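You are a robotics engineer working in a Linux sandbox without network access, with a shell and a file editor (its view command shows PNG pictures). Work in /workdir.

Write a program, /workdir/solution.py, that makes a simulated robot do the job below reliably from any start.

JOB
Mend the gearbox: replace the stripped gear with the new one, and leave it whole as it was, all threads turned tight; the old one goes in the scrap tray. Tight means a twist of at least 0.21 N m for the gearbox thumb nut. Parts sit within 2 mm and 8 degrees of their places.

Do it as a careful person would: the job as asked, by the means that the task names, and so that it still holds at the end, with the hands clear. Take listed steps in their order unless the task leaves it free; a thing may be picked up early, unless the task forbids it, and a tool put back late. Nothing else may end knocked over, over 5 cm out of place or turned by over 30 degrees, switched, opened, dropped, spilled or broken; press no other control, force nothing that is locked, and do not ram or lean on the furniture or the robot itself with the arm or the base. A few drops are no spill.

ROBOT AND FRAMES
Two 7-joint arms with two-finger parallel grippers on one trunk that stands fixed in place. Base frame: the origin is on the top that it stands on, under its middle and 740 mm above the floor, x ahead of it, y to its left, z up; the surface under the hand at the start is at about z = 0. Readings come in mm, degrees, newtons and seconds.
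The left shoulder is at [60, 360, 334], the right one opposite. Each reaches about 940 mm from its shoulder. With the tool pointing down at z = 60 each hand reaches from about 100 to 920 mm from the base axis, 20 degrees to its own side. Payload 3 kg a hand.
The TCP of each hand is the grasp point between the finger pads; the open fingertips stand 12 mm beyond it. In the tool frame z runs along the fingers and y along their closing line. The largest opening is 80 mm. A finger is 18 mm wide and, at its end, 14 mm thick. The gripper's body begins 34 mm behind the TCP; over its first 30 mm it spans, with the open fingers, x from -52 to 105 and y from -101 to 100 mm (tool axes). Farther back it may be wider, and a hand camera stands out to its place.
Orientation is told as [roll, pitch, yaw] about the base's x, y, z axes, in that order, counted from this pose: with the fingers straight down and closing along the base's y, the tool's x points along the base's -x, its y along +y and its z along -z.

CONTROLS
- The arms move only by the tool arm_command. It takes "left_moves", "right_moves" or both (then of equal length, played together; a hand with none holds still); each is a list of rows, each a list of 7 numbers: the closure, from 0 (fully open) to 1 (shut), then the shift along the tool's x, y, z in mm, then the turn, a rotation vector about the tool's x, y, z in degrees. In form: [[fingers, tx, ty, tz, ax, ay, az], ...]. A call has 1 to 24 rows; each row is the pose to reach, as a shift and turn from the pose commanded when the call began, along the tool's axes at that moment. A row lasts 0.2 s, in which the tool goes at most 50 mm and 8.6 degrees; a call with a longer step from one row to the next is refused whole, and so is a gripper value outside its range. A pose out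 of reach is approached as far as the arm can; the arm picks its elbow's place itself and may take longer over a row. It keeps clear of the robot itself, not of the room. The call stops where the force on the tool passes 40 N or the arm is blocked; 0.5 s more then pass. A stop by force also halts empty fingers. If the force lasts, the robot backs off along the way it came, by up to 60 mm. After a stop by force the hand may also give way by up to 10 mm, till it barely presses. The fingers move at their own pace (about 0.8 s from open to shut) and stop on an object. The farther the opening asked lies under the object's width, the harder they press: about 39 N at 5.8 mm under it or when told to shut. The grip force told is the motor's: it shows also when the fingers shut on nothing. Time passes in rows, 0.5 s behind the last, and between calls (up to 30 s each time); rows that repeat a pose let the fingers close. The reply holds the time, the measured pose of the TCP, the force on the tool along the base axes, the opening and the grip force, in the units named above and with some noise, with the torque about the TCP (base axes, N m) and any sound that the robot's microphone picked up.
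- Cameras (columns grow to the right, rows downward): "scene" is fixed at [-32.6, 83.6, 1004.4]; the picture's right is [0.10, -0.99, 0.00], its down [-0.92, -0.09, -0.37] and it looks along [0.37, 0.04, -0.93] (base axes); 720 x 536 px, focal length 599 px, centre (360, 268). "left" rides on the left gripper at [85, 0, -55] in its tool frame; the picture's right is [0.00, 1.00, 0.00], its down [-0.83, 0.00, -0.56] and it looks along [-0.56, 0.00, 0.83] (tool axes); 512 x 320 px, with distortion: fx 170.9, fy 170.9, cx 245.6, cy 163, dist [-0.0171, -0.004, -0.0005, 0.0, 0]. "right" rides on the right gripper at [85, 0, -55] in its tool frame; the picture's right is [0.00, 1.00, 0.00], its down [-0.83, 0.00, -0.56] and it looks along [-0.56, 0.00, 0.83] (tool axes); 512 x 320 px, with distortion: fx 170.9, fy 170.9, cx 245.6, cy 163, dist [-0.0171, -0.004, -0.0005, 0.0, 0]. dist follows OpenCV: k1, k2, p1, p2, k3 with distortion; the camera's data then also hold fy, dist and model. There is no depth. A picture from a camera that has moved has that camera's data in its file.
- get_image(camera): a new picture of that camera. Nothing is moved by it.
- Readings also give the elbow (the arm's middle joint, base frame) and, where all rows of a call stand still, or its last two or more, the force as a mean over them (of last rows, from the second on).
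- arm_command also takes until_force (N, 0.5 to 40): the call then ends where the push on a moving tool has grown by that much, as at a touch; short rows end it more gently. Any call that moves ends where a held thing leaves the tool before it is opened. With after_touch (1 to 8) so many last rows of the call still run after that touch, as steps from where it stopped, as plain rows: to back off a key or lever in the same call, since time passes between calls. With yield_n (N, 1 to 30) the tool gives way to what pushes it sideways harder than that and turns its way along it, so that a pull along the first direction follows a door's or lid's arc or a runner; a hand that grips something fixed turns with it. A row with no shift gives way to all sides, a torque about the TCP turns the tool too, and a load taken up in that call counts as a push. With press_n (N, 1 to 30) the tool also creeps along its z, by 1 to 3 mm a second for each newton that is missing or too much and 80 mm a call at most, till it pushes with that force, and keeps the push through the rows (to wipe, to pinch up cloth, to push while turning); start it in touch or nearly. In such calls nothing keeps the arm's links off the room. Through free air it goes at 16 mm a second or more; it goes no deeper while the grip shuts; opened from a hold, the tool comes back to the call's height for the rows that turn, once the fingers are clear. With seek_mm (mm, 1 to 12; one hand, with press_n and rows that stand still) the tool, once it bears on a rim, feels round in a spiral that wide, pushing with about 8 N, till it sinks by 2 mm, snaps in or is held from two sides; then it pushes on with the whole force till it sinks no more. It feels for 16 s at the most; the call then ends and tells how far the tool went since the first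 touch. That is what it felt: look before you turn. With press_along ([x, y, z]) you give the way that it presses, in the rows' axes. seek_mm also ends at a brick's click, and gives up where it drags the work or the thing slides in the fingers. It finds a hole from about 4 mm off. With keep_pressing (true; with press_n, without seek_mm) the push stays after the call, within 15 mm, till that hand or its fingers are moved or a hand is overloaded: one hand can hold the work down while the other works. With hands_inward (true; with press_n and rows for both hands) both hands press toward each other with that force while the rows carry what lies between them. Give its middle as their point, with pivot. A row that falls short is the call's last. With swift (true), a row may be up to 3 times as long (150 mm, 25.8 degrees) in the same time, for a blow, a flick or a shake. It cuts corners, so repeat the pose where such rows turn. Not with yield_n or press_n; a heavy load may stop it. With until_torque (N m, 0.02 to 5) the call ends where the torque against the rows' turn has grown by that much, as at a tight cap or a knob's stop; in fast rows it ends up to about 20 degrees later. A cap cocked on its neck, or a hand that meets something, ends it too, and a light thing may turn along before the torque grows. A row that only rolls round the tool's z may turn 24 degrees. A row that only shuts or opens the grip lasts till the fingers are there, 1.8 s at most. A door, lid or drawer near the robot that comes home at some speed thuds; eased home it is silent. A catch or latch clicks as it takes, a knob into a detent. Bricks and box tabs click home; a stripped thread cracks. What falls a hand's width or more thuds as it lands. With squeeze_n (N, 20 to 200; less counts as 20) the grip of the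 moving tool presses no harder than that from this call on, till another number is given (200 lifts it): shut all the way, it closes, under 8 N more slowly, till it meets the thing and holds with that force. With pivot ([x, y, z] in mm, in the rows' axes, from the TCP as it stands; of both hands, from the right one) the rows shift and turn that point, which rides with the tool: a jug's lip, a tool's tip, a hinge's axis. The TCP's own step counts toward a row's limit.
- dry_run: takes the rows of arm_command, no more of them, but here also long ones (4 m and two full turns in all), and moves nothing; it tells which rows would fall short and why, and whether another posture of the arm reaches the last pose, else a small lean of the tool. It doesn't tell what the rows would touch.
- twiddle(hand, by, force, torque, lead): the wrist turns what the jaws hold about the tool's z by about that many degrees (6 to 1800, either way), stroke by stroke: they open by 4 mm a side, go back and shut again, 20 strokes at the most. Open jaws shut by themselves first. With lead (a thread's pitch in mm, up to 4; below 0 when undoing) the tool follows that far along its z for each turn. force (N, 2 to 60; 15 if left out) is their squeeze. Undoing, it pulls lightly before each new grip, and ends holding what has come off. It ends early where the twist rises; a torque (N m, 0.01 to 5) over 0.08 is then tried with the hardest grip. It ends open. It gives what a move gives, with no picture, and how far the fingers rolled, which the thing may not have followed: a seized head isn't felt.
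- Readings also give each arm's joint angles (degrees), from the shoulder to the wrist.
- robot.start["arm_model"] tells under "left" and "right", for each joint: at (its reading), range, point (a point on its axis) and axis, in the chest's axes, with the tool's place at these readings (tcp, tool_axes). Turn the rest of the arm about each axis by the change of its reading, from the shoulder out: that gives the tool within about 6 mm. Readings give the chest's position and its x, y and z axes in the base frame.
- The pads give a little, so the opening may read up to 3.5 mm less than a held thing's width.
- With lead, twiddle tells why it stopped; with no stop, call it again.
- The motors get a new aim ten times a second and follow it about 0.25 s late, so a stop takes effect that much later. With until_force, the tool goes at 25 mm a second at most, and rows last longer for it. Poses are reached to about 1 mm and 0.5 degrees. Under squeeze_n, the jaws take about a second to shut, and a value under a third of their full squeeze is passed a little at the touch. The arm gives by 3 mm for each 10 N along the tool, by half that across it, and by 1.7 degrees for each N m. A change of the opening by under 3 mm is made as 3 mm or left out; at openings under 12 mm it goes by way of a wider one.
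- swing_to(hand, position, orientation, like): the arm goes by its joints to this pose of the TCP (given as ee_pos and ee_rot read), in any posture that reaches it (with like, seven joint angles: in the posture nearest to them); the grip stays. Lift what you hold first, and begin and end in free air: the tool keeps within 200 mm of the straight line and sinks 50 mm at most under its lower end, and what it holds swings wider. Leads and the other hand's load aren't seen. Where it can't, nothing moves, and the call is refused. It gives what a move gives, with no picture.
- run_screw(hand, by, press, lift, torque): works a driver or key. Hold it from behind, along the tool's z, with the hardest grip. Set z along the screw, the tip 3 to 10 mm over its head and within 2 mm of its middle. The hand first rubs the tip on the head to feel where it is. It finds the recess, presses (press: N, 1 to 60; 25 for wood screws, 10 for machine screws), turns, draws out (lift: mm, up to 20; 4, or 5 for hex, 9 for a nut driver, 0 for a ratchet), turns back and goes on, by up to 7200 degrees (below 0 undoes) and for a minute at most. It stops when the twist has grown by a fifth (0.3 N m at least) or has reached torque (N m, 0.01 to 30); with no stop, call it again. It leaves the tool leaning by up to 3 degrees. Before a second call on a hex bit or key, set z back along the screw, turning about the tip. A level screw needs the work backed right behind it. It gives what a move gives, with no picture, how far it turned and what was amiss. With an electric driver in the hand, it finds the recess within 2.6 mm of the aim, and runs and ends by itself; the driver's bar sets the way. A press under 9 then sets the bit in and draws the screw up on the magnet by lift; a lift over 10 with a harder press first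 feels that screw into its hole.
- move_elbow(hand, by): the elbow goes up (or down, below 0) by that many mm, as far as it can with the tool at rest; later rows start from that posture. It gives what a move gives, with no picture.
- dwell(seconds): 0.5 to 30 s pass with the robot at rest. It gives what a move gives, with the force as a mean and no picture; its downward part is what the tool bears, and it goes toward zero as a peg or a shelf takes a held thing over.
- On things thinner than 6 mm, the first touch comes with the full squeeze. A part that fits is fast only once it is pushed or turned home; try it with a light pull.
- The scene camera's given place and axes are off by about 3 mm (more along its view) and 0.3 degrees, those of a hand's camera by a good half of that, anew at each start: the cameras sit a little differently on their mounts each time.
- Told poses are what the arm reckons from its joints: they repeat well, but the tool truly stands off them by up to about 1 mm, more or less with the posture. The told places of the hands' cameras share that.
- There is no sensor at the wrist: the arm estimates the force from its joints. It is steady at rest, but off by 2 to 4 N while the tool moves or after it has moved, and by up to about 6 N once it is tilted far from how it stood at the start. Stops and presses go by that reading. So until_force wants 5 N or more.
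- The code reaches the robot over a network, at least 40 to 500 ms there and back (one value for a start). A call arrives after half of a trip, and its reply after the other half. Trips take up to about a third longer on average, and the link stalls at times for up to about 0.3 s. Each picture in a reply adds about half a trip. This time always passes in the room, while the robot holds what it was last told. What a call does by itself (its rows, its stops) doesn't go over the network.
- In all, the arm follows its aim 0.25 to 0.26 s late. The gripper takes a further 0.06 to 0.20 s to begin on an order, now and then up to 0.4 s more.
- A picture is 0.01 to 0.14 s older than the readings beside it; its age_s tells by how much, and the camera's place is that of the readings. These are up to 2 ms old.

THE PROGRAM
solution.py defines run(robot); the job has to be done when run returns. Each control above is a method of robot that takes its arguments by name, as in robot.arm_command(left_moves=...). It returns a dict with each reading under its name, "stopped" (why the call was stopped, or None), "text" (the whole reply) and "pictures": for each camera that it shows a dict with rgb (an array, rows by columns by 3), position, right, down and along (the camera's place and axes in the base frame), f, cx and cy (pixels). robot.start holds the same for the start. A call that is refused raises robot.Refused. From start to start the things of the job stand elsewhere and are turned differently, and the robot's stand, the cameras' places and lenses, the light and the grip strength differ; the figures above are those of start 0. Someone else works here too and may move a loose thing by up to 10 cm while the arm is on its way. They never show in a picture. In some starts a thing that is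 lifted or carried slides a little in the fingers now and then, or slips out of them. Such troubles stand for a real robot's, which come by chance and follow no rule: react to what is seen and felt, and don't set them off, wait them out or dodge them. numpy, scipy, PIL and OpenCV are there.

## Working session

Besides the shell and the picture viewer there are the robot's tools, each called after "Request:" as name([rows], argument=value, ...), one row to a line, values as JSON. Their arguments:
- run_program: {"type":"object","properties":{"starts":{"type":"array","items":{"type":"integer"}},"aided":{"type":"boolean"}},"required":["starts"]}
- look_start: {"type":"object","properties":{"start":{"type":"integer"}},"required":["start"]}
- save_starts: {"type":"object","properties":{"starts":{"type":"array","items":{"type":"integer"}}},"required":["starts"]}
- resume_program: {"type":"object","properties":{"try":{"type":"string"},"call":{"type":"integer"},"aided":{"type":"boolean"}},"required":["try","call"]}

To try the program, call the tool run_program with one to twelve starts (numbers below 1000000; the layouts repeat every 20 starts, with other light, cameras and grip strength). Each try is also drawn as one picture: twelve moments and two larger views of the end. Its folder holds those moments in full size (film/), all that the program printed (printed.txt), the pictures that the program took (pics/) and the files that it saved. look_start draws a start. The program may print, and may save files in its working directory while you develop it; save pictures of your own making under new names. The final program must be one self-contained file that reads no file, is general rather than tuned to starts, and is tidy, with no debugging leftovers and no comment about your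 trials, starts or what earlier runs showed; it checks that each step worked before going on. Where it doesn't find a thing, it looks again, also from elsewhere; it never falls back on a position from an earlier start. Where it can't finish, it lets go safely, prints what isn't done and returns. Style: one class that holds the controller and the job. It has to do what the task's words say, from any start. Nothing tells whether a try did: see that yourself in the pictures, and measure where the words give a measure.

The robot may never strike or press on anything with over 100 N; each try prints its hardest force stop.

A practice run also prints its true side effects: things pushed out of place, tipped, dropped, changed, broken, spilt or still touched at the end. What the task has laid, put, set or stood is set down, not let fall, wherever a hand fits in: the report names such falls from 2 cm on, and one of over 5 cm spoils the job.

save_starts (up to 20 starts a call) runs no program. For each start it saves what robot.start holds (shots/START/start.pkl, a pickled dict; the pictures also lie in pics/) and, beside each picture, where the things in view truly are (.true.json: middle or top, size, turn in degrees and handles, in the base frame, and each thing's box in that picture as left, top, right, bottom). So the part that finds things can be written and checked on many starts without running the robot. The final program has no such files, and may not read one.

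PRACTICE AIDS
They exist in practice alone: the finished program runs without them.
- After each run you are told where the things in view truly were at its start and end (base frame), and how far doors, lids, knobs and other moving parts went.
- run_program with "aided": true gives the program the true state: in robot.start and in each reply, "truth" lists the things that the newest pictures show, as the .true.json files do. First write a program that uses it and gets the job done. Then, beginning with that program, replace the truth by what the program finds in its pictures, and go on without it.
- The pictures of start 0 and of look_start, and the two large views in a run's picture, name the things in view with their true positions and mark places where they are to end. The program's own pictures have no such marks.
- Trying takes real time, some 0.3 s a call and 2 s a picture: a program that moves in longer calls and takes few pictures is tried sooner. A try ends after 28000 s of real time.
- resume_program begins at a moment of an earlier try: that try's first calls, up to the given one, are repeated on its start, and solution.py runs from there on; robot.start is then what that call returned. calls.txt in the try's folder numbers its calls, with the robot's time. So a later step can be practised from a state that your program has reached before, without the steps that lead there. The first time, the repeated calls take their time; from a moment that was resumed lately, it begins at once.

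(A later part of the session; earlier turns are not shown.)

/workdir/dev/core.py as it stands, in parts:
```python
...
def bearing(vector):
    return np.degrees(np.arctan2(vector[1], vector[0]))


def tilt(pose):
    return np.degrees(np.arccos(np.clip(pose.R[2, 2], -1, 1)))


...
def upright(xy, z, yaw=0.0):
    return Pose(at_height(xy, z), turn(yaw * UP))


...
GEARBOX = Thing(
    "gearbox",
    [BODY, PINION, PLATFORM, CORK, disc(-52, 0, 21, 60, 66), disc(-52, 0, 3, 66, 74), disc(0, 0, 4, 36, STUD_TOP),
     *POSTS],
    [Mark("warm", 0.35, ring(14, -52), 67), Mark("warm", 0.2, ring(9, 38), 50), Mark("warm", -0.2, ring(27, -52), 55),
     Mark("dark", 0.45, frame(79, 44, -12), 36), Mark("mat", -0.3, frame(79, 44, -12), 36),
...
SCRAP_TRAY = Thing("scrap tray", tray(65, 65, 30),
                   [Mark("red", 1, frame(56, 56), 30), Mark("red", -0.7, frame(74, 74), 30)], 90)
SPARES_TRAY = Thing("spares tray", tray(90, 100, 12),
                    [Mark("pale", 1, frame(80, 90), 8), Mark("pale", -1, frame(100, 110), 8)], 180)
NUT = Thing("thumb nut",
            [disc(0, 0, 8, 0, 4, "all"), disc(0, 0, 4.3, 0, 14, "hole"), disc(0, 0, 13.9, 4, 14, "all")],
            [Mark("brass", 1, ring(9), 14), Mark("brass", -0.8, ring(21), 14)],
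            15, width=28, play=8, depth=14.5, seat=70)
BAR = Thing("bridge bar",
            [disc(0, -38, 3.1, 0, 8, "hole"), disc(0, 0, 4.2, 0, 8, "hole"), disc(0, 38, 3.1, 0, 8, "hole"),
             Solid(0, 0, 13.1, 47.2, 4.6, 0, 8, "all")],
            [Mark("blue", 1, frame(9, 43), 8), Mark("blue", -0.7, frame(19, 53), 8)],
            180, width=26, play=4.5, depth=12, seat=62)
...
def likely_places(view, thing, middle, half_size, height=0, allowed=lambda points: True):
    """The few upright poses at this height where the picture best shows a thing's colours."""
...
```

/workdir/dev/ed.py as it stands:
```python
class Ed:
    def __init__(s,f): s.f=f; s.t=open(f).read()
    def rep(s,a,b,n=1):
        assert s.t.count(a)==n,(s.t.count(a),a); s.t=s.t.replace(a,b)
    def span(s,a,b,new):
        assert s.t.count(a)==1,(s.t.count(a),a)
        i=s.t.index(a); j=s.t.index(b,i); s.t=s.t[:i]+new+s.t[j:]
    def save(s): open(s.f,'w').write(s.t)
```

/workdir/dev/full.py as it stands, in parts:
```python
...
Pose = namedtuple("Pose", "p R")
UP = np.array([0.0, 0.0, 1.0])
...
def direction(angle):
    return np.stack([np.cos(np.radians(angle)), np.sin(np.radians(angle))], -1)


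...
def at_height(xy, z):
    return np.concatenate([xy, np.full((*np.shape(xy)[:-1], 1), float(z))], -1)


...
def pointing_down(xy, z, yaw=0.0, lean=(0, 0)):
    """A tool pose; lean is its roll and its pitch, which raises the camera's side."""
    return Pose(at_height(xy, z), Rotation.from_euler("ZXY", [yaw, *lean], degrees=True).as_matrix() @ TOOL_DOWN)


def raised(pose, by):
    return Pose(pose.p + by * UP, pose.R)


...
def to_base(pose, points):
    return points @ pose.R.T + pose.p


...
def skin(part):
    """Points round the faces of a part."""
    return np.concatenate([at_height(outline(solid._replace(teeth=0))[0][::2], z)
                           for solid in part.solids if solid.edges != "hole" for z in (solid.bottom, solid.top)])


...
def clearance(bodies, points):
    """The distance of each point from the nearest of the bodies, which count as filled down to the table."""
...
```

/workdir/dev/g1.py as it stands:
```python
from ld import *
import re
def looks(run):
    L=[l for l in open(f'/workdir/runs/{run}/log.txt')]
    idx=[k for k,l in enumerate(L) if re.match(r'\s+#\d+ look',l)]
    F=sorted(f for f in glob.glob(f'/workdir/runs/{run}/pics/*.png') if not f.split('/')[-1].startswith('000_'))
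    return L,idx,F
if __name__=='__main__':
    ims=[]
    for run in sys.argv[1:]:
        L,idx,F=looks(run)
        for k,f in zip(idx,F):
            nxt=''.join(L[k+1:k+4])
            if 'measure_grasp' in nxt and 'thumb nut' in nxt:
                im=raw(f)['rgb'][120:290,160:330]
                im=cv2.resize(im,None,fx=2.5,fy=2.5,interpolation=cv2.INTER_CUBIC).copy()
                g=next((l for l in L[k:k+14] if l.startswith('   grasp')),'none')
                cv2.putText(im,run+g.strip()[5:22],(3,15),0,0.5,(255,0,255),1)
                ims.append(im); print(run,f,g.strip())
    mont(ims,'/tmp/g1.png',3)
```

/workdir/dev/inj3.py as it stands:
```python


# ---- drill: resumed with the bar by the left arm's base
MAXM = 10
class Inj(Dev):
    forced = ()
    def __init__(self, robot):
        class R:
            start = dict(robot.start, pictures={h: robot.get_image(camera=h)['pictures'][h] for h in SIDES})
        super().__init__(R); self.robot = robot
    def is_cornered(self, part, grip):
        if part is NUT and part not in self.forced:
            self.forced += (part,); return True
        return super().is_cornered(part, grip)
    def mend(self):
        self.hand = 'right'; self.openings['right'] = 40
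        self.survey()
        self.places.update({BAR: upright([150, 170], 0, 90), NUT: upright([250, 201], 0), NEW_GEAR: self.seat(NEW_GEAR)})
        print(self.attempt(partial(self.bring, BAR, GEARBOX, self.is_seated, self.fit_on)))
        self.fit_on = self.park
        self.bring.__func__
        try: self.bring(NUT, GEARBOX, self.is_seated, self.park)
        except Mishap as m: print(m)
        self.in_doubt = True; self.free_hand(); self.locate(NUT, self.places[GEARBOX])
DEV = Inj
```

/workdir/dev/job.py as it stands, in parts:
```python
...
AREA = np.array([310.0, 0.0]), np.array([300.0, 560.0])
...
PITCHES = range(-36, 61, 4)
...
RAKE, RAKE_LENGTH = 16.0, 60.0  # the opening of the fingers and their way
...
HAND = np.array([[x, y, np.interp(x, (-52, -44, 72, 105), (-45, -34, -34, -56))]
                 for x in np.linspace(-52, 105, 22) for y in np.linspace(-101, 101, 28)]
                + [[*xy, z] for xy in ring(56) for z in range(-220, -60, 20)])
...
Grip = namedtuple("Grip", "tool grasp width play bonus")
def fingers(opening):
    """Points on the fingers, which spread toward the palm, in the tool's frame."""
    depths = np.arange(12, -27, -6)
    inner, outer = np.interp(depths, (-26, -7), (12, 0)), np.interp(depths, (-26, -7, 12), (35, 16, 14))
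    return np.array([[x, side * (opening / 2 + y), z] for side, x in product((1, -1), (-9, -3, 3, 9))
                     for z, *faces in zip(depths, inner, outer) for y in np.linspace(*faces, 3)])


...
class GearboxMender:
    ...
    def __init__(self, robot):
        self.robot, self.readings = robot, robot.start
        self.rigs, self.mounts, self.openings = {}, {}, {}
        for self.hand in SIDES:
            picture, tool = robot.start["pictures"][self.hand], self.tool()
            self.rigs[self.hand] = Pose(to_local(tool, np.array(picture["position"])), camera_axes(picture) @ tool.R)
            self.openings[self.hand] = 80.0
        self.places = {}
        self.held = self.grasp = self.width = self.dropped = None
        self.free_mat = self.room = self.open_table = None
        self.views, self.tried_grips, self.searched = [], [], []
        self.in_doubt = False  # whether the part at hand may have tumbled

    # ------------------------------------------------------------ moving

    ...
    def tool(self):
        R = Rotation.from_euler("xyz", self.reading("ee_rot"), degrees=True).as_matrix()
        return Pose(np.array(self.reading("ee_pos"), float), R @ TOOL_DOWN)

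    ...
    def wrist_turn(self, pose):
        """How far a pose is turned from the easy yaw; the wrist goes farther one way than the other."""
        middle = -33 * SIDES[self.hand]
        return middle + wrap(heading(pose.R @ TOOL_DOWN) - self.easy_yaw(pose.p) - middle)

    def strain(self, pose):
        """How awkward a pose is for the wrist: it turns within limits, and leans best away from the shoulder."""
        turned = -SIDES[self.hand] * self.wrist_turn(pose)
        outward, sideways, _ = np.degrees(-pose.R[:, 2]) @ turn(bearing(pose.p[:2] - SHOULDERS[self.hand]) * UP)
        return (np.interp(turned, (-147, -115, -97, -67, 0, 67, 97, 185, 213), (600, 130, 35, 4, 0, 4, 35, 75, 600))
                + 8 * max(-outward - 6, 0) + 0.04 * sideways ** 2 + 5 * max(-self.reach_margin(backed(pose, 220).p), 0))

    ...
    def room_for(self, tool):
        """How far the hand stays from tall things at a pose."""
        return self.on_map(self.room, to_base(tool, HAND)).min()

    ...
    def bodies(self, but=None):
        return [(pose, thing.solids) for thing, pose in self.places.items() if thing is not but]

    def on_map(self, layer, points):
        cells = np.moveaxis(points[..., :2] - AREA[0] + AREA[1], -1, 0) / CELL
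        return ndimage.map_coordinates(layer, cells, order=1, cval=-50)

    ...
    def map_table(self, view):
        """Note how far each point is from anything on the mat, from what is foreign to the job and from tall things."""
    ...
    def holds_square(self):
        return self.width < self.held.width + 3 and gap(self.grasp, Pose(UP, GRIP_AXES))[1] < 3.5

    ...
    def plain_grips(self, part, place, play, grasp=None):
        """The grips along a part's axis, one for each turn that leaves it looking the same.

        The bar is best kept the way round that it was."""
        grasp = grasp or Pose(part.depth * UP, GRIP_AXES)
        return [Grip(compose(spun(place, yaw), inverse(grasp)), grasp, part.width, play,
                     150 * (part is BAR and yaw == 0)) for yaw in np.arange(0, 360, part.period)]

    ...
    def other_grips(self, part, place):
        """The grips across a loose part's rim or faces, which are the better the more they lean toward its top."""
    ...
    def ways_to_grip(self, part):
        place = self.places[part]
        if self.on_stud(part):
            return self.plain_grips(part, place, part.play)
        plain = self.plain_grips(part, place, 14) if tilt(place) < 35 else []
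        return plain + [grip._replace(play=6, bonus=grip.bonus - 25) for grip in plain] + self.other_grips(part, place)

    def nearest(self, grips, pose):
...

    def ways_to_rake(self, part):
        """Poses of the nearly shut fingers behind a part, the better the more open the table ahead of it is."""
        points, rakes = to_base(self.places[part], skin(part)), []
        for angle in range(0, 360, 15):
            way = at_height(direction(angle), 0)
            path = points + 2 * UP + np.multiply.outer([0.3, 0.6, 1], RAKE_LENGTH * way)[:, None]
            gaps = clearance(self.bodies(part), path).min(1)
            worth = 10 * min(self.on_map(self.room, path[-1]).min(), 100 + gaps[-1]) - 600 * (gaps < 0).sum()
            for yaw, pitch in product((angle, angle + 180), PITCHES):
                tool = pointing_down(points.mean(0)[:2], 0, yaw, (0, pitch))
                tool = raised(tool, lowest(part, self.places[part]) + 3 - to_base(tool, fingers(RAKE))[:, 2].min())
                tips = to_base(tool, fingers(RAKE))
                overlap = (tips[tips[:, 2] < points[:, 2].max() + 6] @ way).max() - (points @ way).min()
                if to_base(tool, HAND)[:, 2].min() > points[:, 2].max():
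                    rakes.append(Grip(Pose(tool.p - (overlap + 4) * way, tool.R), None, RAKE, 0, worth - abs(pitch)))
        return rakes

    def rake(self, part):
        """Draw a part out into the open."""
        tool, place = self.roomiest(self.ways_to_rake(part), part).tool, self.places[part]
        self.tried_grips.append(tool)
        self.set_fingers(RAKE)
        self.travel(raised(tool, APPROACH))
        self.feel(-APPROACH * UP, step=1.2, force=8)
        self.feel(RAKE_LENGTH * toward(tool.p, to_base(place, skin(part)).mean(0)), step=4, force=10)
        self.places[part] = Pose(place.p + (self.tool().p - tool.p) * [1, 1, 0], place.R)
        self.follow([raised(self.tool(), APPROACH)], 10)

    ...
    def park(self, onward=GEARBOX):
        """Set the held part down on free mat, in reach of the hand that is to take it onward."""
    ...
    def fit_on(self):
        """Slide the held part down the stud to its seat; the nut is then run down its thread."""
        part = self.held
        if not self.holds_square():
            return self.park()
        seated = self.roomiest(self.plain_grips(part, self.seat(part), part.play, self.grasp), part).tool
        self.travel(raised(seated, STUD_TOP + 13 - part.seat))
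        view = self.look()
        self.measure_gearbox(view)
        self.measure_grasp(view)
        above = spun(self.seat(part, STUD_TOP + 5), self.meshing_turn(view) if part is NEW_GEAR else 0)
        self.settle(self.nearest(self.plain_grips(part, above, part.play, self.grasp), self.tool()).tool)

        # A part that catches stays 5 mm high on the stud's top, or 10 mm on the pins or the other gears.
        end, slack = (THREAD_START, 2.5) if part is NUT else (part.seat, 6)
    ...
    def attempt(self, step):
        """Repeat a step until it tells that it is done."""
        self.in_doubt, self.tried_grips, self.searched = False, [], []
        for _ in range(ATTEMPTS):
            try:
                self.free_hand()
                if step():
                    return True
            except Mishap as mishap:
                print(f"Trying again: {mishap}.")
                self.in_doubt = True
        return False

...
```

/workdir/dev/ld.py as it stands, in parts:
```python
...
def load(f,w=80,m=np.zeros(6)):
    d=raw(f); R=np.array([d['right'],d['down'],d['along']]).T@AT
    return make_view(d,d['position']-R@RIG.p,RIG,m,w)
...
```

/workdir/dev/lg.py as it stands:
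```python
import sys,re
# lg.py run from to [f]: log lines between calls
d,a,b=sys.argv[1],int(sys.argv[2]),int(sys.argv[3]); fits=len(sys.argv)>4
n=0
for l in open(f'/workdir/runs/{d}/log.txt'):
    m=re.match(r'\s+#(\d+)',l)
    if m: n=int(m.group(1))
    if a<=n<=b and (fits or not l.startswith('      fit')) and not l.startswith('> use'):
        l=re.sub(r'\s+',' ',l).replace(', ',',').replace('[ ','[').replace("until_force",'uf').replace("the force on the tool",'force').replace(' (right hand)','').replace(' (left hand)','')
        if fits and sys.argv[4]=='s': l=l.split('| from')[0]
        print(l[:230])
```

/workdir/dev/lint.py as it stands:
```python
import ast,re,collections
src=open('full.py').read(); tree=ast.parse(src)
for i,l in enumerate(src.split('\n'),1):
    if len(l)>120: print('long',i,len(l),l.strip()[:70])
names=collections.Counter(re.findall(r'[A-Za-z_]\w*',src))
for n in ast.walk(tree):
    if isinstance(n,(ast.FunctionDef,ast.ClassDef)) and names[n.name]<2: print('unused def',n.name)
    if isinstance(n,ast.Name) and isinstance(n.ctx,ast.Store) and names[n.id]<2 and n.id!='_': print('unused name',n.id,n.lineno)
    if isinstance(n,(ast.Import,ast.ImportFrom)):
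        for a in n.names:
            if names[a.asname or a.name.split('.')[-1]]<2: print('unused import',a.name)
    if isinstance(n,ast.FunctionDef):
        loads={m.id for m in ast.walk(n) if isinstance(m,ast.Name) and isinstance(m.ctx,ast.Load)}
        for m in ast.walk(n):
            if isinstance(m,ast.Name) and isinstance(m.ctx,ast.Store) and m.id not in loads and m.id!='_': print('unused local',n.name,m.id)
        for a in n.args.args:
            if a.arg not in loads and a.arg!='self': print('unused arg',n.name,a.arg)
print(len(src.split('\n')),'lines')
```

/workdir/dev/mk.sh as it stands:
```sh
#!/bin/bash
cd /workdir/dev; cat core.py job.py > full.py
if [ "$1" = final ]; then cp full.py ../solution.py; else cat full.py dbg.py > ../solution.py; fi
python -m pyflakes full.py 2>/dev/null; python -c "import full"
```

```bash
cd /workdir/dev; cat > t31.py <<'EOF'
from t25 import *
class S(Sim):
    def __init__(s,f):
        s.hand='right'; s.places={}; s.held=None; s.tried_grips=[]; s.in_doubt=False; s.open_table=None; s.searched=[]; s.dropped=None
        v=load(f,45); found={t:likely_places(v,t,*AREA) for t in (GEARBOX,SCRAP_TRAY,SPARES_TRAY)}
        s.places={t:p[0][1] for t,p in found.items() if p and p[0][0]>0.55}; s.map_table(v)
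s=S('/workdir/runs/037_start97/pics/182_right.png')
ys=np.arange(300,-121,-30)
print('    ',ys)
for x in range(300,29,-30): print(x, s.on_map(s.room,np.array([[x,y] for y in ys])).round().astype(int))
s.places.update({BAR: upright([140.2,176.8],0.8,106.8), NUT: upright([250, 201], 0)})
R=s.ways_to_rake(BAR); c=s.places[BAR].p
best={}
for g in R:
    a=round(bearing(c-g.tool.p)); m=g.bonus-s.strain(g.tool)+np.interp(s.room_for(g.tool), (-200, 0, 25), (-4000, -100, 0))
    if a not in best or m>best[a][0]: best[a]=(m,g.bonus,s.strain(g.tool),s.room_for(g.tool),s.wrist_turn(g.tool))
for a in sorted(best): print(a,np.round(best[a]))
EOF
python t31.py
```

```text
     [ 300  270  240  210  180  150  120   90   60   30    0  -30  -60  -90 -120]
300 [117 126 138 153 170 189 203 202 203 206 213 220 220 216 208]
270 [ 88  98 112 128 147 167 189 212 212 212 212 212 212 212 189]
240 [ 60  71  86 104 125 147 170 182 182 182 182 182 182 182 170]
210 [ 32  45  62  82 104 128 152 152 152 152 152 152 152 152 152]
180 [  4  20  40  62  86 112 122 122 122 122 122 122 122 122 122]
150 [-22  -3  20  45  71  95  92  92  92  92  92  92  92  92  92]
120 [-45 -22   4  32  60  65  62  62  62  62  62  62  62  62  62]
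90 [-63 -35  -6  23  35  35  32  32  32  32  32  32  32  32  32]
60 [-70 -40 -10   5   5   5   2   2   2   2   2   2   2   2   2]
30 [-63 -35 -22 -25 -25 -25 -28 -28 -28 -28 -28 -28 -28 -28 -28]
-180 [-341. -256.   65.   20.   93.]
-165 [-550. -236.   68.   -8.  108.]
-150 [-876. -144.    4.  -32.  -59.]
-135 [-1039.   -64.     3.   -45.   -45.]
-120 [-1336.    19.   187.   -55.   -32.]
-105 [-850.  163.  195.  -37.  -18.]
-90 [-234.  331.  108.  -18.   -4.]
-75 [-186.  498.   12.  -29.   10.]
-60 [-258.  619.  162.  -32.   24.]
-45 [-147.  747.  132.  -34.   38.]
-30 [-97. 856.  93. -39.  52.]
-15 [-393.  862.   43.  -57.   66.]
0 [-885.  164.   18.  -48.   80.]
15 [-797.    1.   43.  -34.   96.]
30 [-1005.  -170.    67.   -34.   111.]
45 [-746.  275.   64.  -44.  128.]
60 [-912.  165.    2.  -50.  -36.]
75 [-894.   39.   64.  -39.  161.]
90 [-476.  -19.    0.  -18.   -3.]
105 [-487.  -53.   11.  -17.   13.]
120 [-255.  -53.  103.    0.   29.]
135 [-102.  -55.   10.   16.   46.]
150 [-148. -144.    4.   33.   62.]
165 [-241. -216.   21.   24.   78.]
```

```bash
cd /workdir/dev; cat > /tmp/edit.py <<'EOF'
from ed import Ed
e=Ed('job.py')
s=open('job.py').read()
a=s.index('    def ways_to_rake(self, part):'); b=s.index('    def rake(self, part):')
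e.rep(s[a:b], '''    def ways_to_rake(self, part):
        """Poses of the nearly shut fingers behind a part, on the sides that have the most open table ahead."""
        points, rakes = to_base(self.places[part], skin(part)), []

        def openness(way):
            path = points + 2 * UP + np.multiply.outer([0.3, 0.6, 1], RAKE_LENGTH * way)[:, None]
            gaps = clearance(self.bodies(part), path).min(1)
            return min(self.on_map(self.room, path[-1]).min(), 100 + gaps[-1]) - 60 * (gaps < 0).sum()

        ways = sorted(at_height(direction(np.arange(0, 360, 15)), 0), key=openness)[-5:]
        for way, yaw, pitch in product(ways, (0, 180), PITCHES):
            tool = pointing_down(points.mean(0)[:2], 0, bearing(way) + yaw, (0, pitch))
            tool = raised(tool, points[:, 2].min() + 3 - to_base(tool, fingers(RAKE))[:, 2].min())
            tips = to_base(tool, fingers(RAKE))
            overlap = (tips[tips[:, 2] < points[:, 2].max() + 6] @ way).max() - (points @ way).min()
            if to_base(tool, HAND)[:, 2].min() > points[:, 2].max():
                rakes.append(Grip(Pose(tool.p - (overlap + 4) * way, tool.R), None, RAKE, 0, -abs(pitch)))
        return rakes

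''')
e.save()
EOF
PYTHONPATH=. python /tmp/edit.py; ./mk.sh; cat full.py dbg.py inj3.py > ../solution.py; python lint.py
```

```text
unused local likely_places score
unused local likely_places score
unused def __init__
1425 lines
```

Request:
resume_program(try="031_start97", call=141)

```text
start 97: the program ran to its end; ended at 597 s after 122 calls; force stops 0; side effects: none; picture: runs/038_start97/film.png
truly, at the start (base frame, mm): gearbox body middle [309.0, 16.0, 42.0], turned -118.0 degrees; camera platform middle [290.0, -19.0, 57.0], turned -118.0 degrees; new gear middle [320.0, -243.0, 15.0], turned -90.0 degrees; bridge bar middle [314.0, 27.0, 66.0], turned -118.0 degrees; gearbox thumb nut middle [314.0, 27.0, 77.0], turned -118.0 degrees; stripped gear middle [316.0, 26.0, 51.0], turned -118.0 degrees; pan scrap top [371.0, 270.0, 4.0], turned -80.0 degrees; scrap tray middle [371.0, 270.0, 15.0], turned -80.0 degrees; gearbox leaflet middle [615.0, 3.0, 133.0], turned -90.0 degrees; spares tray middle [355.0, -268.0, 6.0], turned -90.0 degrees
truly, at the end (base frame, mm): gearbox body middle [309.0, 16.0, 42.0], turned -118.0 degrees; camera platform middle [290.0, -19.0, 57.0], turned -116.0 degrees; new gear middle [314.0, 27.0, 51.0], turned -104.0 degrees; bridge bar middle [314.0, 27.0, 66.0], turned 62.0 degrees; gearbox thumb nut middle [265.0, 185.0, 7.0], turned 91.0 degrees; stripped gear middle [371.0, 267.0, 15.0], turned -141.0 degrees; pan scrap top [371.0, 270.0, 4.0], turned -80.0 degrees; scrap tray middle [371.0, 270.0, 15.0], turned -80.0 degrees; gearbox leaflet middle [615.0, 3.0, 133.0], turned -90.0 degrees
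Trying again: the bridge bar could not be gripped where it lay.
True
the thumb nut could not be gripped where it lay
t 596.8 calls 120 emax 0 twists []
```

```bash
cd /workdir; python dev/lg.py 038_start97 10 34 | cut -c1-260
```

```text
 #10 look right w 39.8 tcp [160.2,183.9,119.3] 
 = [141.3 176.8 0.7] yaw 106.9 tilt 0.6 mid [141.3 176.8 4.7] TRUE [] 
> pick bridge bar 
> reach_for bridge bar 
 = [141.4 176.8 12.7] turn 104 lean [-0.6 -0.2] play 14 w 26 bonus 0 strain 38 of 844 
> rake bridge bar 
 = [134.3 203. 17.2] turn 11 lean [-16. 0.] play 0 w 16 bonus -16 strain 71 of 190 
 #11 t344 r n1 [159. 183.8 119.1] [0.0,0.2,92.6] F [0.9,1.0,2.3] Tz -0.06 w 15.8 Ey -179 lat -12 
 #12 t346 r n3 [134.9 203.4 120.5] [-0.1,-16.2,105.1] F [-0.8,0.2,1.9] Tz 0.13 w 15.8 Ey -182 lat -30 
 #13 t350 r n16 {'uf': 14} [134. 202.8 41.7] [-0.1,-16.2,105.1] F [2.0,0.3,1.5] Tz 0.11 w 15.8 Ey -133 lat -39 
 #14 t354 r n21 {'uf': 8} [134.3 202.3 17. ] [-0.1,-16.2,105.0] F [-0.5,1.6,0.9] Tz 0.09 w 15.8 Ey -119 lat -41 
 #15 t358 r n16 {'uf': 10} [150. 144.1 17.3] [-0.1,-16.2,105.1] F [0.7,2.1,1.1] Tz 0.12 w 15.8 Ey -141 lat -52 
 #16 t360 r n3 [150. 144.3 42.3] [-0.1,-16.2,105.0] F [0.2,1.8,0.5] Tz -0.05 w 15.8 Ey -159 lat -50 
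!! MISHAP the bridge bar could not be gripped where it lay 
 #17 t361 r n1 [150. 144.4 42.6] [-0.1,-16.2,105.0] F [0.8,2.4,0.3] Tz -0.15 w 35.8 Ey -159 lat -50 
 #18 t362 r n4 [150. 144.4 54.1] [-0.1,-16.2,105.0] F [0.9,1.0,-1.0] Tz -0.06 w 35.8 Ey -167 lat -49 
> bring bridge bar gearbox 
> locate bridge bar 
 #19 t364 r n6 [156.8 143.5 119.9] [0.1,0.3,90.3] F [1.4,0.3,0.8] Tz -0.02 w 35.8 Ey -204 lat -16 
 #20 look right w 35.8 tcp [156.8,143.5,119.9] 
 #21 t367 r n9 [133.1 126.2 120.5] [-0.4,0.0,161.0] F [1.5,-0.4,2.1] Tz -0.08 w 35.8 Ey -219 lat -30 
 #22 look right w 35.8 tcp [133.1,126.2,120.5] 
 #23 t372 r n18 [180.8 126.4 120. ] [-0.3,0.3,20.0] F [0.5,1.0,3.2] Tz -0.12 w 35.8 Ey -210 lat -2 
 #24 look right w 35.8 tcp [180.8,126.4,120.0] 
> search_askew bridge bar 
 = [154.6 125.1 0.4] yaw 105.0 tilt 0.8 mid [154.6 125.1 4.4] TRUE [] 
> pick bridge bar 
> reach_for bridge bar 
 = [154.1 124.9 15.1] turn 104 lean [8. -0.8] play 14 w 26 bonus -108 strain 40 of 844 
 #25 t384 r n1 [180.7 126.4 120.1] [-0.3,0.3,20.2] F [0.5,1.0,3.1] Tz -0.13 w 39.8 Ey -210 lat -2 
 #26 t390 r n22 [153.5 124.8 119.3] [-0.6,8.5,-164.8] F [0.1,-0.6,0.7] Tz 0.04 w 39.8 Ey -221 lat -28 
 #27 t393 r n16 {'uf': 14} [154.1 124.6 40. ] [-0.6,7.7,-165.2] F [-0.1,0.4,-0.7] Tz 0.18 w 39.8 Ey -164 lat -38 
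 #28 look right w 39.8 tcp [154.1,124.6,40.0] 
 #29 t395 r n1 [153.9 124.5 39.9] [-0.2,8.0,-165.1] F [0.4,-0.3,-1.0] Tz 0.01 w 39.8 Ey -164 lat -37 
 #30 t396 r n1 [154.5 125.5 40.1] [-0.2,8.0,-165.1] F [1.5,0.0,-0.6] Tz 0.02 w 39.8 Ey -164 lat -37 
 #31 t397 r n1 [154.2 125.5 39.9] [0.2,8.3,-165.0] F [0.8,0.4,-0.6] Tz -0.05 w 39.8 Ey -163 lat -36 
 #32 t402 r n21 {'uf': 8} [153.5 125.8 15.5] [0.2,8.3,-165.0] F [0.3,-0.5,-1.4] Tz 0.05 w 39.8 Ey -146 lat -36 
 #33 t403 r n1 [153.5 125.8 15.3] [0.2,8.3,-165.0] F [0.3,-0.7,-1.4] Tz 0.03 w 24.8 Ey -146 lat -36 
> lift 
 #34 t405 r n6 {'uf': 12} [153.9 125.1 30.1] [0.2,8.3,-165.0] F [0.2,-0.9,-1.9] Tz -0.22 w 24.8 Ey -156 lat -37 
 grasp [-1.3 0.1 15.1] [0. 12.8 179.5] 
> fit_on 
> park 
> set_down 
 = [170. 80. 15.3] turn 77 lean [8. 0.] play 4.5 w 25 bonus 79 strain 17 of 1200 
```

```bash
cd /workdir; python dev/lg.py 038_start97 104 114 | cut -c1-260; python dev/lg.py 038_start97 34 103 | grep -v "^ #" | cut -c1-150
```

```text
 #104 look right w 31.0 tcp [322.5,50.3,120.0] 
 = [314. 27. 63.] yaw 62.3 tilt 0.0 mid [314. 27. 67.] TRUE [] 
> bring thumb nut gearbox 
> locate thumb nut 
 #105 t567 r n6 [253.4 226.2 120.1] [0.0,0.4,83.2] F [-0.4,1.0,0.5] Tz -0.12 w 31.0 Ey -162 lat -44 
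 #106 look right w 31.0 tcp [253.4,226.2,120.1] 
 = [249.9 201.1 0.7] yaw 0.0 tilt 0.6 mid [249.9 201.2 7.7] TRUE [] 
> pick thumb nut 
> reach_for thumb nut 
 = [249.9 201.3 15.2] turn 22 lean [0.6 0.2] play 14 w 28 bonus 0 strain 1 of 2160 
> rake thumb nut 
 = [230.9 220.2 15.6] turn 49 lean [0. 0.] play 0 w 16 bonus 0 strain 3 of 180 
 #107 t569 r n1 [253.7 225.8 120.2] [0.0,0.2,83.2] F [-0.2,1.0,0.3] Tz -0.1 w 16.2 Ey -163 lat -44 
 #108 t571 r n7 [230.4 220.3 120.1] [-0.1,-0.1,135.3] F [-0.9,-0.4,-1.0] Tz -0.05 w 16.2 Ey -173 lat -65 
 #109 t575 r n16 {'uf': 14} [230.7 220.5 40.3] [-0.1,-0.1,134.6] F [1.5,-0.8,-0.4] Tz 0.28 w 16.2 Ey -139 lat -72 
 #110 t580 r n21 {'uf': 8} [230.8 220.4 15.6] [-0.1,-0.1,134.6] F [-1.2,-1.0,-0.5] Tz 0.22 w 16.2 Ey -129 lat -73 
 #111 t582 r n16 {'uf': 10} [250.1 201.4 15.8] [-0.1,-0.1,134.6] F [0.9,1.1,0.2] Tz -0.01 w 16.2 Ey -140 lat -73 stopped in row 9: force changed by as much as was asked 
 #112 t584 r n3 [250. 201.5 41.2] [-0.1,-0.1,134.6] F [-1.0,1.3,-0.3] Tz -0.11 w 16.2 Ey -150 lat -73 
!! MISHAP the thumb nut could not be gripped where it lay 
 #113 t585 r n1 [250.1 201.6 40.6] [-0.1,-0.1,134.6] F [-1.3,0.0,1.1] Tz -0.01 w 36.2 Ey -150 lat -73 
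 #114 t587 r n4 [249.8 201.5 52.5] [-0.1,-0.1,134.6] F [0.9,0.8,0.0] Tz -0.17 w 36.2 Ey -155 lat -72 
> locate thumb nut 
 grasp [-1.3 0.1 15.1] [0. 12.8 179.5] 
> fit_on 
> park 
> set_down 
 = [170. 80. 15.3] turn 77 lean [8. 0.] play 4.5 w 25 bonus 79 strain 17 of 1200 
> bring bridge bar gearbox 
> locate bridge bar 
 = [170.3 80.2 0.6] yaw 74.8 tilt 0.6 mid [170.3 80.2 4.6] TRUE [] 
> pick bridge bar 
> reach_for bridge bar 
 = [170. 80.3 14.6] turn 77 lean [4. 0.5] play 14 w 26 bonus -97 strain 15 of 844 
> lift 
 grasp [-0.3 -0.1 14.3] [-0. -5.9 -179.9] 
> fit_on 
> park 
> set_down 
 = [170. 80. 14.5] turn 77 lean [4. 0.] play 4.5 w 25 bonus 79 strain 15 of 480 
> bring bridge bar gearbox 
> locate bridge bar 
 = [170.4 80. 0.4] yaw 74.6 tilt 0.5 mid [170.4 80. 4.4] TRUE [] 
> pick bridge bar 
> reach_for bridge bar 
 = [170.1 80.1 14.4] turn 77 lean [4. 0.4] play 14 w 26 bonus -97 strain 15 of 844 
> lift 
 grasp [-0.6 -0. 14. ] [-0. -5.8 -179.9] 
> fit_on 
> park 
> set_down 
 = [170. 80. 14.3] turn 77 lean [4. 0.] play 4.5 w 25 bonus 79 strain 15 of 480 
> bring bridge bar gearbox 
> locate bridge bar 
 = [169.8 79.8 0.4] yaw 74.6 tilt 0.5 mid [169.8 79.8 4.4] TRUE [] 
> pick bridge bar 
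> reach_for bridge bar 
 = [169.5 79.9 14.4] turn 77 lean [4. 0.4] play 14 w 26 bonus -97 strain 15 of 844 
> lift 
 grasp [-0.7 -0. 14.1] [0. -5.9 -179.9] 
> fit_on 
> park 
> set_down 
 = [170. 80. 14.3] turn 77 lean [4. 0.] play 4.5 w 25 bonus 79 strain 15 of 480 
> bring bridge bar gearbox 
> locate bridge bar 
 = [170.5 79.6 0.7] yaw 75.0 tilt 0.5 mid [170.5 79.6 4.7] TRUE [] 
> pick bridge bar 
> reach_for bridge bar 
 = [170.5 79.7 12.7] turn 77 lean [0.3 0.4] play 14 w 26 bonus 0 strain 14 of 844 
> lift 
 grasp [-0.2 0. 13.1] [0. 0. 0.] 
> fit_on 
 = [314.1 27.2 75.1] turn -97 lean [0. -0.] play 4.5 w 26 bonus 150 strain 34 of 2 
> measure_grasp 
 grasp [-0.2 0. 13.1] [0. 0. 0.] 
> bring bridge bar gearbox 
> locate bridge bar 
```

```bash
cd /workdir/dev; cat > /tmp/edit.py <<'EOF'
from ed import Ed
e=Ed('job.py')
e.rep('''        plain = self.plain_grips(part, place, 14) if tilt(place) < 35 else []
        return plain + [grip._replace(play=6, bonus=grip.bonus - 25) for grip in plain] + self.other_grips(part, place)
''','''        plain = [grip._replace(bonus=grip.bonus + bonus + 200 * self.regrips) for play, bonus in ((14, 0), (6, -25))
                 for grip in self.plain_grips(part, place, play) if tilt(place) < 35]
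        return plain + self.other_grips(part, place)
''')
e.rep('''        if not self.holds_square():
            return self.park()
''','''        if not self.holds_square():
            self.regrips += 1
            return self.park()
''')
e.rep('''        self.in_doubt = False  # whether the part at hand may have tumbled
''','''        self.in_doubt = False  # whether the part at hand may have tumbled
        self.regrips = 0       # how often it was set down again for want of a square grip
''')
e.rep('self.in_doubt, self.tried_grips, self.searched = False, [], []','self.in_doubt, self.regrips, self.tried_grips, self.searched = False, 0, [], []')
e.save()
EOF
PYTHONPATH=. python /tmp/edit.py; ./mk.sh; python lint.py; cp job.py job_v38.py; cp core.py core_v38.py
```

```text
unused local likely_places score
unused local likely_places score
unused def __init__
1428 lines
```

Request:
run_program(starts=[110,111,112,113,114,115,116,117,118,119,122,123])

```text
start 110: the program ran to its end; ended at 504 s after 256 calls; force stops 0; side effects: none; picture: runs/039_start110/film.png
truly, at the start (base frame, mm): gearbox body middle [305.0, 0.0, 42.0], turned -90.0 degrees; camera platform middle [305.0, -40.0, 57.0], turned -90.0 degrees; new gear middle [300.0, -215.0, 15.0], turned -90.0 degrees; bridge bar middle [305.0, 12.0, 66.0], turned -90.0 degrees; gearbox thumb nut middle [305.0, 12.0, 77.0], turned -90.0 degrees; stripped gear middle [307.0, 12.0, 51.0], turned -90.0 degrees; pan scrap top [387.0, 247.0, 4.0], turned -110.0 degrees; gearbox leaflet middle [585.0, -81.0, 133.0], turned -96.0 degrees; scrap tray middle [387.0, 247.0, 15.0], turned -110.0 degrees; spares tray middle [335.0, -240.0, 6.0], turned -90.0 degrees
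truly, at the end (base frame, mm): gearbox body middle [305.0, 0.0, 42.0], turned -90.0 degrees; camera platform middle [305.0, -40.0, 57.0], turned -89.0 degrees; new gear middle [305.0, 12.0, 51.0], turned -76.0 degrees; bridge bar middle [305.0, 12.0, 66.0], turned -90.0 degrees; gearbox thumb nut middle [305.0, 12.0, 77.0], turned 177.0 degrees; stripped gear middle [386.0, 242.0, 15.0], turned 165.0 degrees; pan scrap top [387.0, 247.0, 4.0], turned -110.0 degrees
Trying again: the bridge bar has slipped out of the fingers.
The gearbox is mended.
t 504.1 calls 256 emax 358.1 twists [-0.16, -0.06, -0.08, -0.19, 0.31, 0.26, 0.35, 0.29]

start 111: the program ran to its end; ended at 399 s after 215 calls; force stops 0; side effects: none; picture: runs/039_start111/film.png
truly, at the start (base frame, mm): gearbox body middle [231.0, 140.0, 42.0], turned -105.0 degrees; camera platform middle [221.0, 101.0, 57.0], turned -105.0 degrees; new gear middle [300.0, -115.0, 15.0], turned -90.0 degrees; bridge bar middle [234.0, 151.0, 66.0], turned -105.0 degrees; gearbox thumb nut middle [234.0, 151.0, 77.0], turned -105.0 degrees; stripped gear middle [236.0, 151.0, 51.0], turned -105.0 degrees; pan scrap top [367.0, 333.0, 4.0], turned -96.0 degrees; gearbox leaflet middle [589.0, 71.0, 133.0], turned -100.0 degrees; spares tray middle [335.0, -140.0, 6.0], turned -90.0 degrees; scrap tray middle [367.0, 333.0, 15.0], turned -96.0 degrees
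truly, at the end (base frame, mm): gearbox body middle [230.0, 140.0, 42.0], turned -105.0 degrees; camera platform middle [220.0, 101.0, 57.0], turned -106.0 degrees; new gear middle [234.0, 152.0, 51.0], turned -45.0 degrees; bridge bar middle [233.0, 152.0, 66.0], turned -105.0 degrees; gearbox thumb nut middle [233.0, 152.0, 77.0], turned 124.0 degrees; stripped gear middle [368.0, 328.0, 15.0], turned -135.0 degrees; pan scrap top [367.0, 333.0, 4.0], turned -96.0 degrees
The gearbox is mended.
t 399.3 calls 215 emax 355.0 twists [0.32, 0.2, 0.2, 0.32, 0.47, 0.41, 0.47, 0.44]

start 112: the program ran to its end; ended at 527 s after 261 calls; force stops 0; side effects: none; picture: runs/039_start112/film.png
truly, at the start (base frame, mm): gearbox body middle [305.0, -50.0, 42.0], turned -90.0 degrees; camera platform middle [305.0, -90.0, 57.0], turned -90.0 degrees; new gear middle [300.0, -265.0, 15.0], turned -90.0 degrees; bridge bar middle [305.0, -38.0, 66.0], turned -90.0 degrees; gearbox thumb nut middle [305.0, -38.0, 77.0], turned -90.0 degrees; stripped gear middle [307.0, -38.0, 51.0], turned -90.0 degrees; gearbox leaflet middle [603.0, -165.0, 133.0], turned -97.0 degrees; spares tray middle [335.0, -290.0, 6.0], turned -90.0 degrees; scrap tray middle [339.0, 213.0, 15.0], turned -81.0 degrees
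truly, at the end (base frame, mm): gearbox body middle [303.0, -50.0, 42.0], turned -89.0 degrees; camera platform middle [304.0, -90.0, 57.0], turned -87.0 degrees; new gear middle [303.0, -38.0, 51.0], turned -75.0 degrees; bridge bar middle [303.0, -38.0, 66.0], turned -89.0 degrees; gearbox thumb nut middle [303.0, -38.0, 77.0], turned 170.0 degrees; stripped gear middle [339.0, 210.0, 15.0], turned -136.0 degrees; pan scrap top [339.0, 213.0, 4.0], turned -81.0 degrees
Trying again: the bridge bar has slipped out of the fingers.
Trying again: the bridge bar has slipped out of the fingers.
The gearbox is mended.
t 527.1 calls 261 emax 359.0 twists [-0.29, -0.14, -0.16, -0.12, -0.14, 0.24, 0.39, 0.4]

start 113: the program ran to its end; ended at 537 s after 240 calls; force stops 0; side effects: none; picture: runs/039_start113/film.png
truly, at the start (base frame, mm): gearbox body middle [284.0, -69.0, 42.0], turned -137.0 degrees; camera platform middle [255.0, -96.0, 57.0], turned -137.0 degrees; new gear middle [343.0, -335.0, 15.0], turned -85.0 degrees; bridge bar middle [292.0, -60.0, 66.0], turned -137.0 degrees; gearbox thumb nut middle [292.0, -60.0, 77.0], turned -137.0 degrees; stripped gear middle [294.0, -62.0, 51.0], turned -137.0 degrees; pan scrap top [391.0, 138.0, 4.0], turned -64.0 degrees; spares tray middle [380.0, -356.0, 6.0], turned -85.0 degrees; gearbox leaflet middle [620.0, -111.0, 133.0], turned -89.0 degrees; scrap tray middle [391.0, 138.0, 15.0], turned -64.0 degrees
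truly, at the end (base frame, mm): gearbox body middle [284.0, -69.0, 42.0], turned -137.0 degrees; camera platform middle [255.0, -96.0, 57.0], turned -136.0 degrees; new gear middle [292.0, -60.0, 51.0], turned -107.0 degrees; bridge bar middle [293.0, -61.0, 66.0], turned -137.0 degrees; gearbox thumb nut middle [293.0, -61.0, 77.0], turned 86.0 degrees; stripped gear middle [390.0, 135.0, 15.0], turned -172.0 degrees; pan scrap top [391.0, 138.0, 4.0], turned -64.0 degrees
The gearbox is mended.
t 537.1 calls 240 emax 357.9 twists [0.3, 0.29, 0.16, 0.1, 0.53, 0.58, 0.35, 0.37]

start 114: the program ran to its end; ended at 492 s after 239 calls; force stops 0; side effects: none; picture: runs/039_start114/film.png
truly, at the start (base frame, mm): gearbox body middle [305.0, 0.0, 42.0], turned -90.0 degrees; camera platform middle [305.0, -40.0, 57.0], turned -90.0 degrees; new gear middle [300.0, -215.0, 15.0], turned -90.0 degrees; bridge bar middle [305.0, 12.0, 66.0], turned -90.0 degrees; gearbox thumb nut middle [305.0, 12.0, 77.0], turned -90.0 degrees; stripped gear middle [307.0, 12.0, 51.0], turned -90.0 degrees; pan scrap top [375.0, 244.0, 4.0], turned -125.0 degrees; gearbox leaflet middle [610.0, -20.0, 133.0], turned -88.0 degrees; scrap tray middle [375.0, 244.0, 15.0], turned -125.0 degrees; spares tray middle [335.0, -240.0, 6.0], turned -90.0 degrees
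truly, at the end (base frame, mm): gearbox body middle [305.0, 0.0, 42.0], turned -90.0 degrees; camera platform middle [305.0, -40.0, 57.0], turned -90.0 degrees; new gear middle [305.0, 12.0, 51.0], turned -76.0 degrees; bridge bar middle [305.0, 12.0, 66.0], turned -90.0 degrees; gearbox thumb nut middle [305.0, 12.0, 77.0], turned 167.0 degrees; stripped gear middle [374.0, 242.0, 15.0], turned -75.0 degrees; pan scrap top [375.0, 244.0, 4.0], turned -125.0 degrees
The gearbox is mended.
t 492.1 calls 239 emax 359.9 twists [-0.06, 0.04, 0.0, 0.08, 0.12, 0.42, 0.5, 0.47]

start 115: the program ran to its end; ended at 499 s after 282 calls; force stops 0; side effects: none; picture: runs/039_start115/film.png
truly, at the start (base frame, mm): gearbox body middle [309.0, 1.0, 42.0], turned -89.0 degrees; camera platform middle [310.0, -39.0, 57.0], turned -89.0 degrees; new gear middle [307.0, -214.0, 15.0], turned -89.0 degrees; bridge bar middle [309.0, 13.0, 66.0], turned -89.0 degrees; gearbox thumb nut middle [309.0, 13.0, 77.0], turned -89.0 degrees; stripped gear middle [311.0, 13.0, 51.0], turned -89.0 degrees; pan scrap top [414.0, 235.0, 4.0], turned -56.0 degrees; gearbox leaflet middle [620.0, 3.0, 133.0], turned -91.0 degrees; scrap tray middle [414.0, 235.0, 15.0], turned -56.0 degrees; spares tray middle [342.0, -238.0, 6.0], turned -89.0 degrees
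truly, at the end (base frame, mm): gearbox body middle [309.0, 1.0, 42.0], turned -89.0 degrees; camera platform middle [310.0, -39.0, 57.0], turned -89.0 degrees; new gear middle [309.0, 13.0, 51.0], turned -75.0 degrees; bridge bar middle [309.0, 14.0, 66.0], turned -89.0 degrees; gearbox thumb nut middle [309.0, 13.0, 77.0], turned 174.0 degrees; stripped gear middle [411.0, 234.0, 15.0], turned 149.0 degrees; pan scrap top [414.0, 235.0, 4.0], turned -56.0 degrees
The gearbox is mended.
t 499.2 calls 282 emax 358.8 twists [0.34, 0.23, 0.18, 0.12, 0.16, 0.34, 0.44, 0.39]

start 116: the program ran to its end; ended at 492 s after 257 calls; force stops 0; side effects: none; picture: runs/039_start116/film.png
truly, at the start (base frame, mm): gearbox body middle [305.0, 100.0, 42.0], turned -90.0 degrees; camera platform middle [305.0, 60.0, 57.0], turned -90.0 degrees; new gear middle [300.0, -115.0, 15.0], turned -90.0 degrees; bridge bar middle [305.0, 112.0, 66.0], turned -90.0 degrees; gearbox thumb nut middle [305.0, 112.0, 77.0], turned -90.0 degrees; stripped gear middle [307.0, 112.0, 51.0], turned -90.0 degrees; pan scrap top [339.0, 365.0, 4.0], turned -92.0 degrees; gearbox leaflet middle [577.0, 55.0, 133.0], turned -85.0 degrees; scrap tray middle [339.0, 365.0, 15.0], turned -92.0 degrees; spares tray middle [335.0, -140.0, 6.0], turned -90.0 degrees
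truly, at the end (base frame, mm): gearbox body middle [305.0, 100.0, 42.0], turned -90.0 degrees; camera platform middle [305.0, 60.0, 57.0], turned -89.0 degrees; new gear middle [305.0, 112.0, 51.0], turned -91.0 degrees; bridge bar middle [305.0, 112.0, 66.0], turned -90.0 degrees; gearbox thumb nut middle [305.0, 112.0, 77.0], turned 91.0 degrees; stripped gear middle [341.0, 362.0, 15.0], turned -135.0 degrees; pan scrap top [339.0, 365.0, 4.0], turned -92.0 degrees
The gearbox is mended.
t 491.8 calls 257 emax 355.0 twists [-0.07, 0.02, -0.13, -0.13, 0.24, 0.4, 0.42, 0.47]

start 117: the program ran to its end; ended at 407 s after 209 calls; force stops 0; side effects: none; picture: runs/039_start117/film.png
truly, at the start (base frame, mm): gearbox body middle [309.0, 16.0, 42.0], turned -118.0 degrees; camera platform middle [290.0, -19.0, 57.0], turned -118.0 degrees; new gear middle [320.0, -243.0, 15.0], turned -90.0 degrees; bridge bar middle [314.0, 27.0, 66.0], turned -118.0 degrees; gearbox thumb nut middle [314.0, 27.0, 77.0], turned -118.0 degrees; stripped gear middle [316.0, 26.0, 51.0], turned -118.0 degrees; pan scrap top [371.0, 270.0, 4.0], turned -80.0 degrees; gearbox leaflet middle [615.0, 3.0, 133.0], turned -90.0 degrees; spares tray middle [355.0, -268.0, 6.0], turned -90.0 degrees; scrap tray middle [371.0, 270.0, 15.0], turned -80.0 degrees
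truly, at the end (base frame, mm): gearbox body middle [309.0, 16.0, 42.0], turned -118.0 degrees; camera platform middle [290.0, -19.0, 57.0], turned -117.0 degrees; new gear middle [314.0, 27.0, 51.0], turned -103.0 degrees; bridge bar middle [314.0, 27.0, 66.0], turned -118.0 degrees; gearbox thumb nut middle [314.0, 27.0, 77.0], turned 120.0 degrees; stripped gear middle [372.0, 264.0, 15.0], turned -136.0 degrees; pan scrap top [371.0, 270.0, 4.0], turned -80.0 degrees
The gearbox is mended.
t 406.6 calls 209 emax 359.2 twists [0.09, 0.07, 0.23, 0.09, 0.38, 0.47, 0.48, 0.55]

start 118: the program ran to its end; ended at 459 s after 231 calls; force stops 0; side effects: none; picture: runs/039_start118/film.png
truly, at the start (base frame, mm): gearbox body middle [233.0, 29.0, 42.0], turned -113.0 degrees; camera platform middle [218.0, -8.0, 57.0], turned -113.0 degrees; new gear middle [300.0, -215.0, 15.0], turned -90.0 degrees; bridge bar middle [238.0, 40.0, 66.0], turned -113.0 degrees; gearbox thumb nut middle [238.0, 40.0, 77.0], turned -113.0 degrees; stripped gear middle [239.0, 39.0, 51.0], turned -113.0 degrees; pan scrap top [348.0, 245.0, 4.0], turned -112.0 degrees; gearbox leaflet middle [606.0, 11.0, 133.0], turned -93.0 degrees; scrap tray middle [348.0, 245.0, 15.0], turned -112.0 degrees; spares tray middle [335.0, -240.0, 6.0], turned -90.0 degrees
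truly, at the end (base frame, mm): gearbox body middle [233.0, 29.0, 42.0], turned -113.0 degrees; camera platform middle [218.0, -8.0, 57.0], turned -113.0 degrees; new gear middle [238.0, 40.0, 51.0], turned -98.0 degrees; bridge bar middle [238.0, 40.0, 66.0], turned -113.0 degrees; gearbox thumb nut middle [238.0, 40.0, 77.0], turned 136.0 degrees; stripped gear middle [349.0, 240.0, 15.0], turned -135.0 degrees; pan scrap top [348.0, 245.0, 4.0], turned -112.0 degrees
Trying again: the fingers did not close well on the thumb nut.
The gearbox is mended.
t 458.6 calls 231 emax 357.9 twists [0.62, 0.48, 0.29, 0.3, 0.27, 0.57, 0.69, 0.49]

start 119: the program ran to its end; ended at 437 s after 241 calls; force stops 0; side effects: none; picture: runs/039_start119/film.png
truly, at the start (base frame, mm): gearbox body middle [310.0, 56.0, 42.0], turned -89.0 degrees; camera platform middle [310.0, 16.0, 57.0], turned -89.0 degrees; new gear middle [308.0, -159.0, 15.0], turned -89.0 degrees; bridge bar middle [309.0, 68.0, 66.0], turned -89.0 degrees; gearbox thumb nut middle [309.0, 68.0, 77.0], turned -89.0 degrees; stripped gear middle [311.0, 68.0, 51.0], turned -89.0 degrees; pan scrap top [407.0, 304.0, 4.0], turned -84.0 degrees; gearbox leaflet middle [619.0, 35.0, 133.0], turned -92.0 degrees; scrap tray middle [407.0, 304.0, 15.0], turned -84.0 degrees; spares tray middle [343.0, -183.0, 6.0], turned -89.0 degrees
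truly, at the end (base frame, mm): gearbox body middle [310.0, 57.0, 42.0], turned -89.0 degrees; camera platform middle [310.0, 17.0, 57.0], turned -89.0 degrees; new gear middle [310.0, 69.0, 51.0], turned -74.0 degrees; bridge bar middle [310.0, 69.0, 66.0], turned -89.0 degrees; gearbox thumb nut middle [309.0, 69.0, 77.0], turned -10.0 degrees; stripped gear middle [408.0, 298.0, 15.0], turned -150.0 degrees; pan scrap top [407.0, 305.0, 4.0], turned -84.0 degrees
The gearbox is mended.
t 437.0 calls 241 emax 356.9 twists [0.04, -0.02, -0.04, 0.21, 0.27, 0.35, 0.47, 0.38]

start 122: the program ran to its end; ended at 446 s after 238 calls; force stops 0; side effects: none; picture: runs/039_start122/film.png
truly, at the start (base frame, mm): gearbox body middle [305.0, -100.0, 42.0], turned -90.0 degrees; camera platform middle [305.0, -140.0, 57.0], turned -90.0 degrees; new gear middle [300.0, -315.0, 15.0], turned -90.0 degrees; bridge bar middle [305.0, -88.0, 66.0], turned -90.0 degrees; gearbox thumb nut middle [305.0, -88.0, 77.0], turned -90.0 degrees; stripped gear middle [307.0, -88.0, 51.0], turned -90.0 degrees; pan scrap top [333.0, 135.0, 4.0], turned -91.0 degrees; gearbox leaflet middle [552.0, 19.0, 133.0], turned -81.0 degrees; spares tray middle [335.0, -340.0, 6.0], turned -90.0 degrees
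truly, at the end (base frame, mm): gearbox body middle [304.0, -100.0, 42.0], turned -89.0 degrees; camera platform middle [304.0, -140.0, 57.0], turned -89.0 degrees; new gear middle [304.0, -88.0, 51.0], turned 1.0 degrees; bridge bar middle [304.0, -88.0, 66.0], turned -89.0 degrees; gearbox thumb nut middle [304.0, -88.0, 77.0], turned 9.0 degrees; stripped gear middle [336.0, 130.0, 15.0], turned -135.0 degrees; pan scrap top [333.0, 135.0, 4.0], turned -91.0 degrees
The gearbox is mended.
t 446.2 calls 238 emax 359.0 twists [-0.08, -0.16, -0.16, 0.11, 0.25, 0.28, 0.33, 0.34]

start 123: the program ran to its end; ended at 452 s after 229 calls; force stops 0; side effects: none; picture: runs/039_start123/film.png
truly, at the start (base frame, mm): gearbox body middle [200.0, 1.0, 42.0], turned -105.0 degrees; camera platform middle [189.0, -37.0, 57.0], turned -105.0 degrees; new gear middle [250.0, -265.0, 15.0], turned -90.0 degrees; bridge bar middle [203.0, 13.0, 66.0], turned -105.0 degrees; gearbox thumb nut middle [203.0, 13.0, 77.0], turned -105.0 degrees; stripped gear middle [204.0, 12.0, 51.0], turned -105.0 degrees; pan scrap top [286.0, 199.0, 4.0], turned -96.0 degrees; gearbox leaflet middle [538.0, 5.0, 133.0], turned -95.0 degrees; spares tray middle [285.0, -290.0, 6.0], turned -90.0 degrees; scrap tray middle [286.0, 199.0, 15.0], turned -96.0 degrees
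truly, at the end (base frame, mm): gearbox body middle [200.0, 2.0, 42.0], turned -105.0 degrees; camera platform middle [189.0, -37.0, 57.0], turned -103.0 degrees; new gear middle [202.0, 14.0, 51.0], turned -76.0 degrees; bridge bar middle [203.0, 13.0, 66.0], turned -104.0 degrees; gearbox thumb nut middle [203.0, 13.0, 77.0], turned 124.0 degrees; stripped gear middle [286.0, 194.0, 15.0], turned -136.0 degrees; pan scrap top [286.0, 199.0, 4.0], turned -96.0 degrees
Trying again: the thumb nut has slipped out of the fingers.
The gearbox is mended.
t 451.9 calls 229 emax 357.9 twists [-0.06, 0.02, 0.13, 0.07, 0.3, 0.38, 0.31, 0.45]
```

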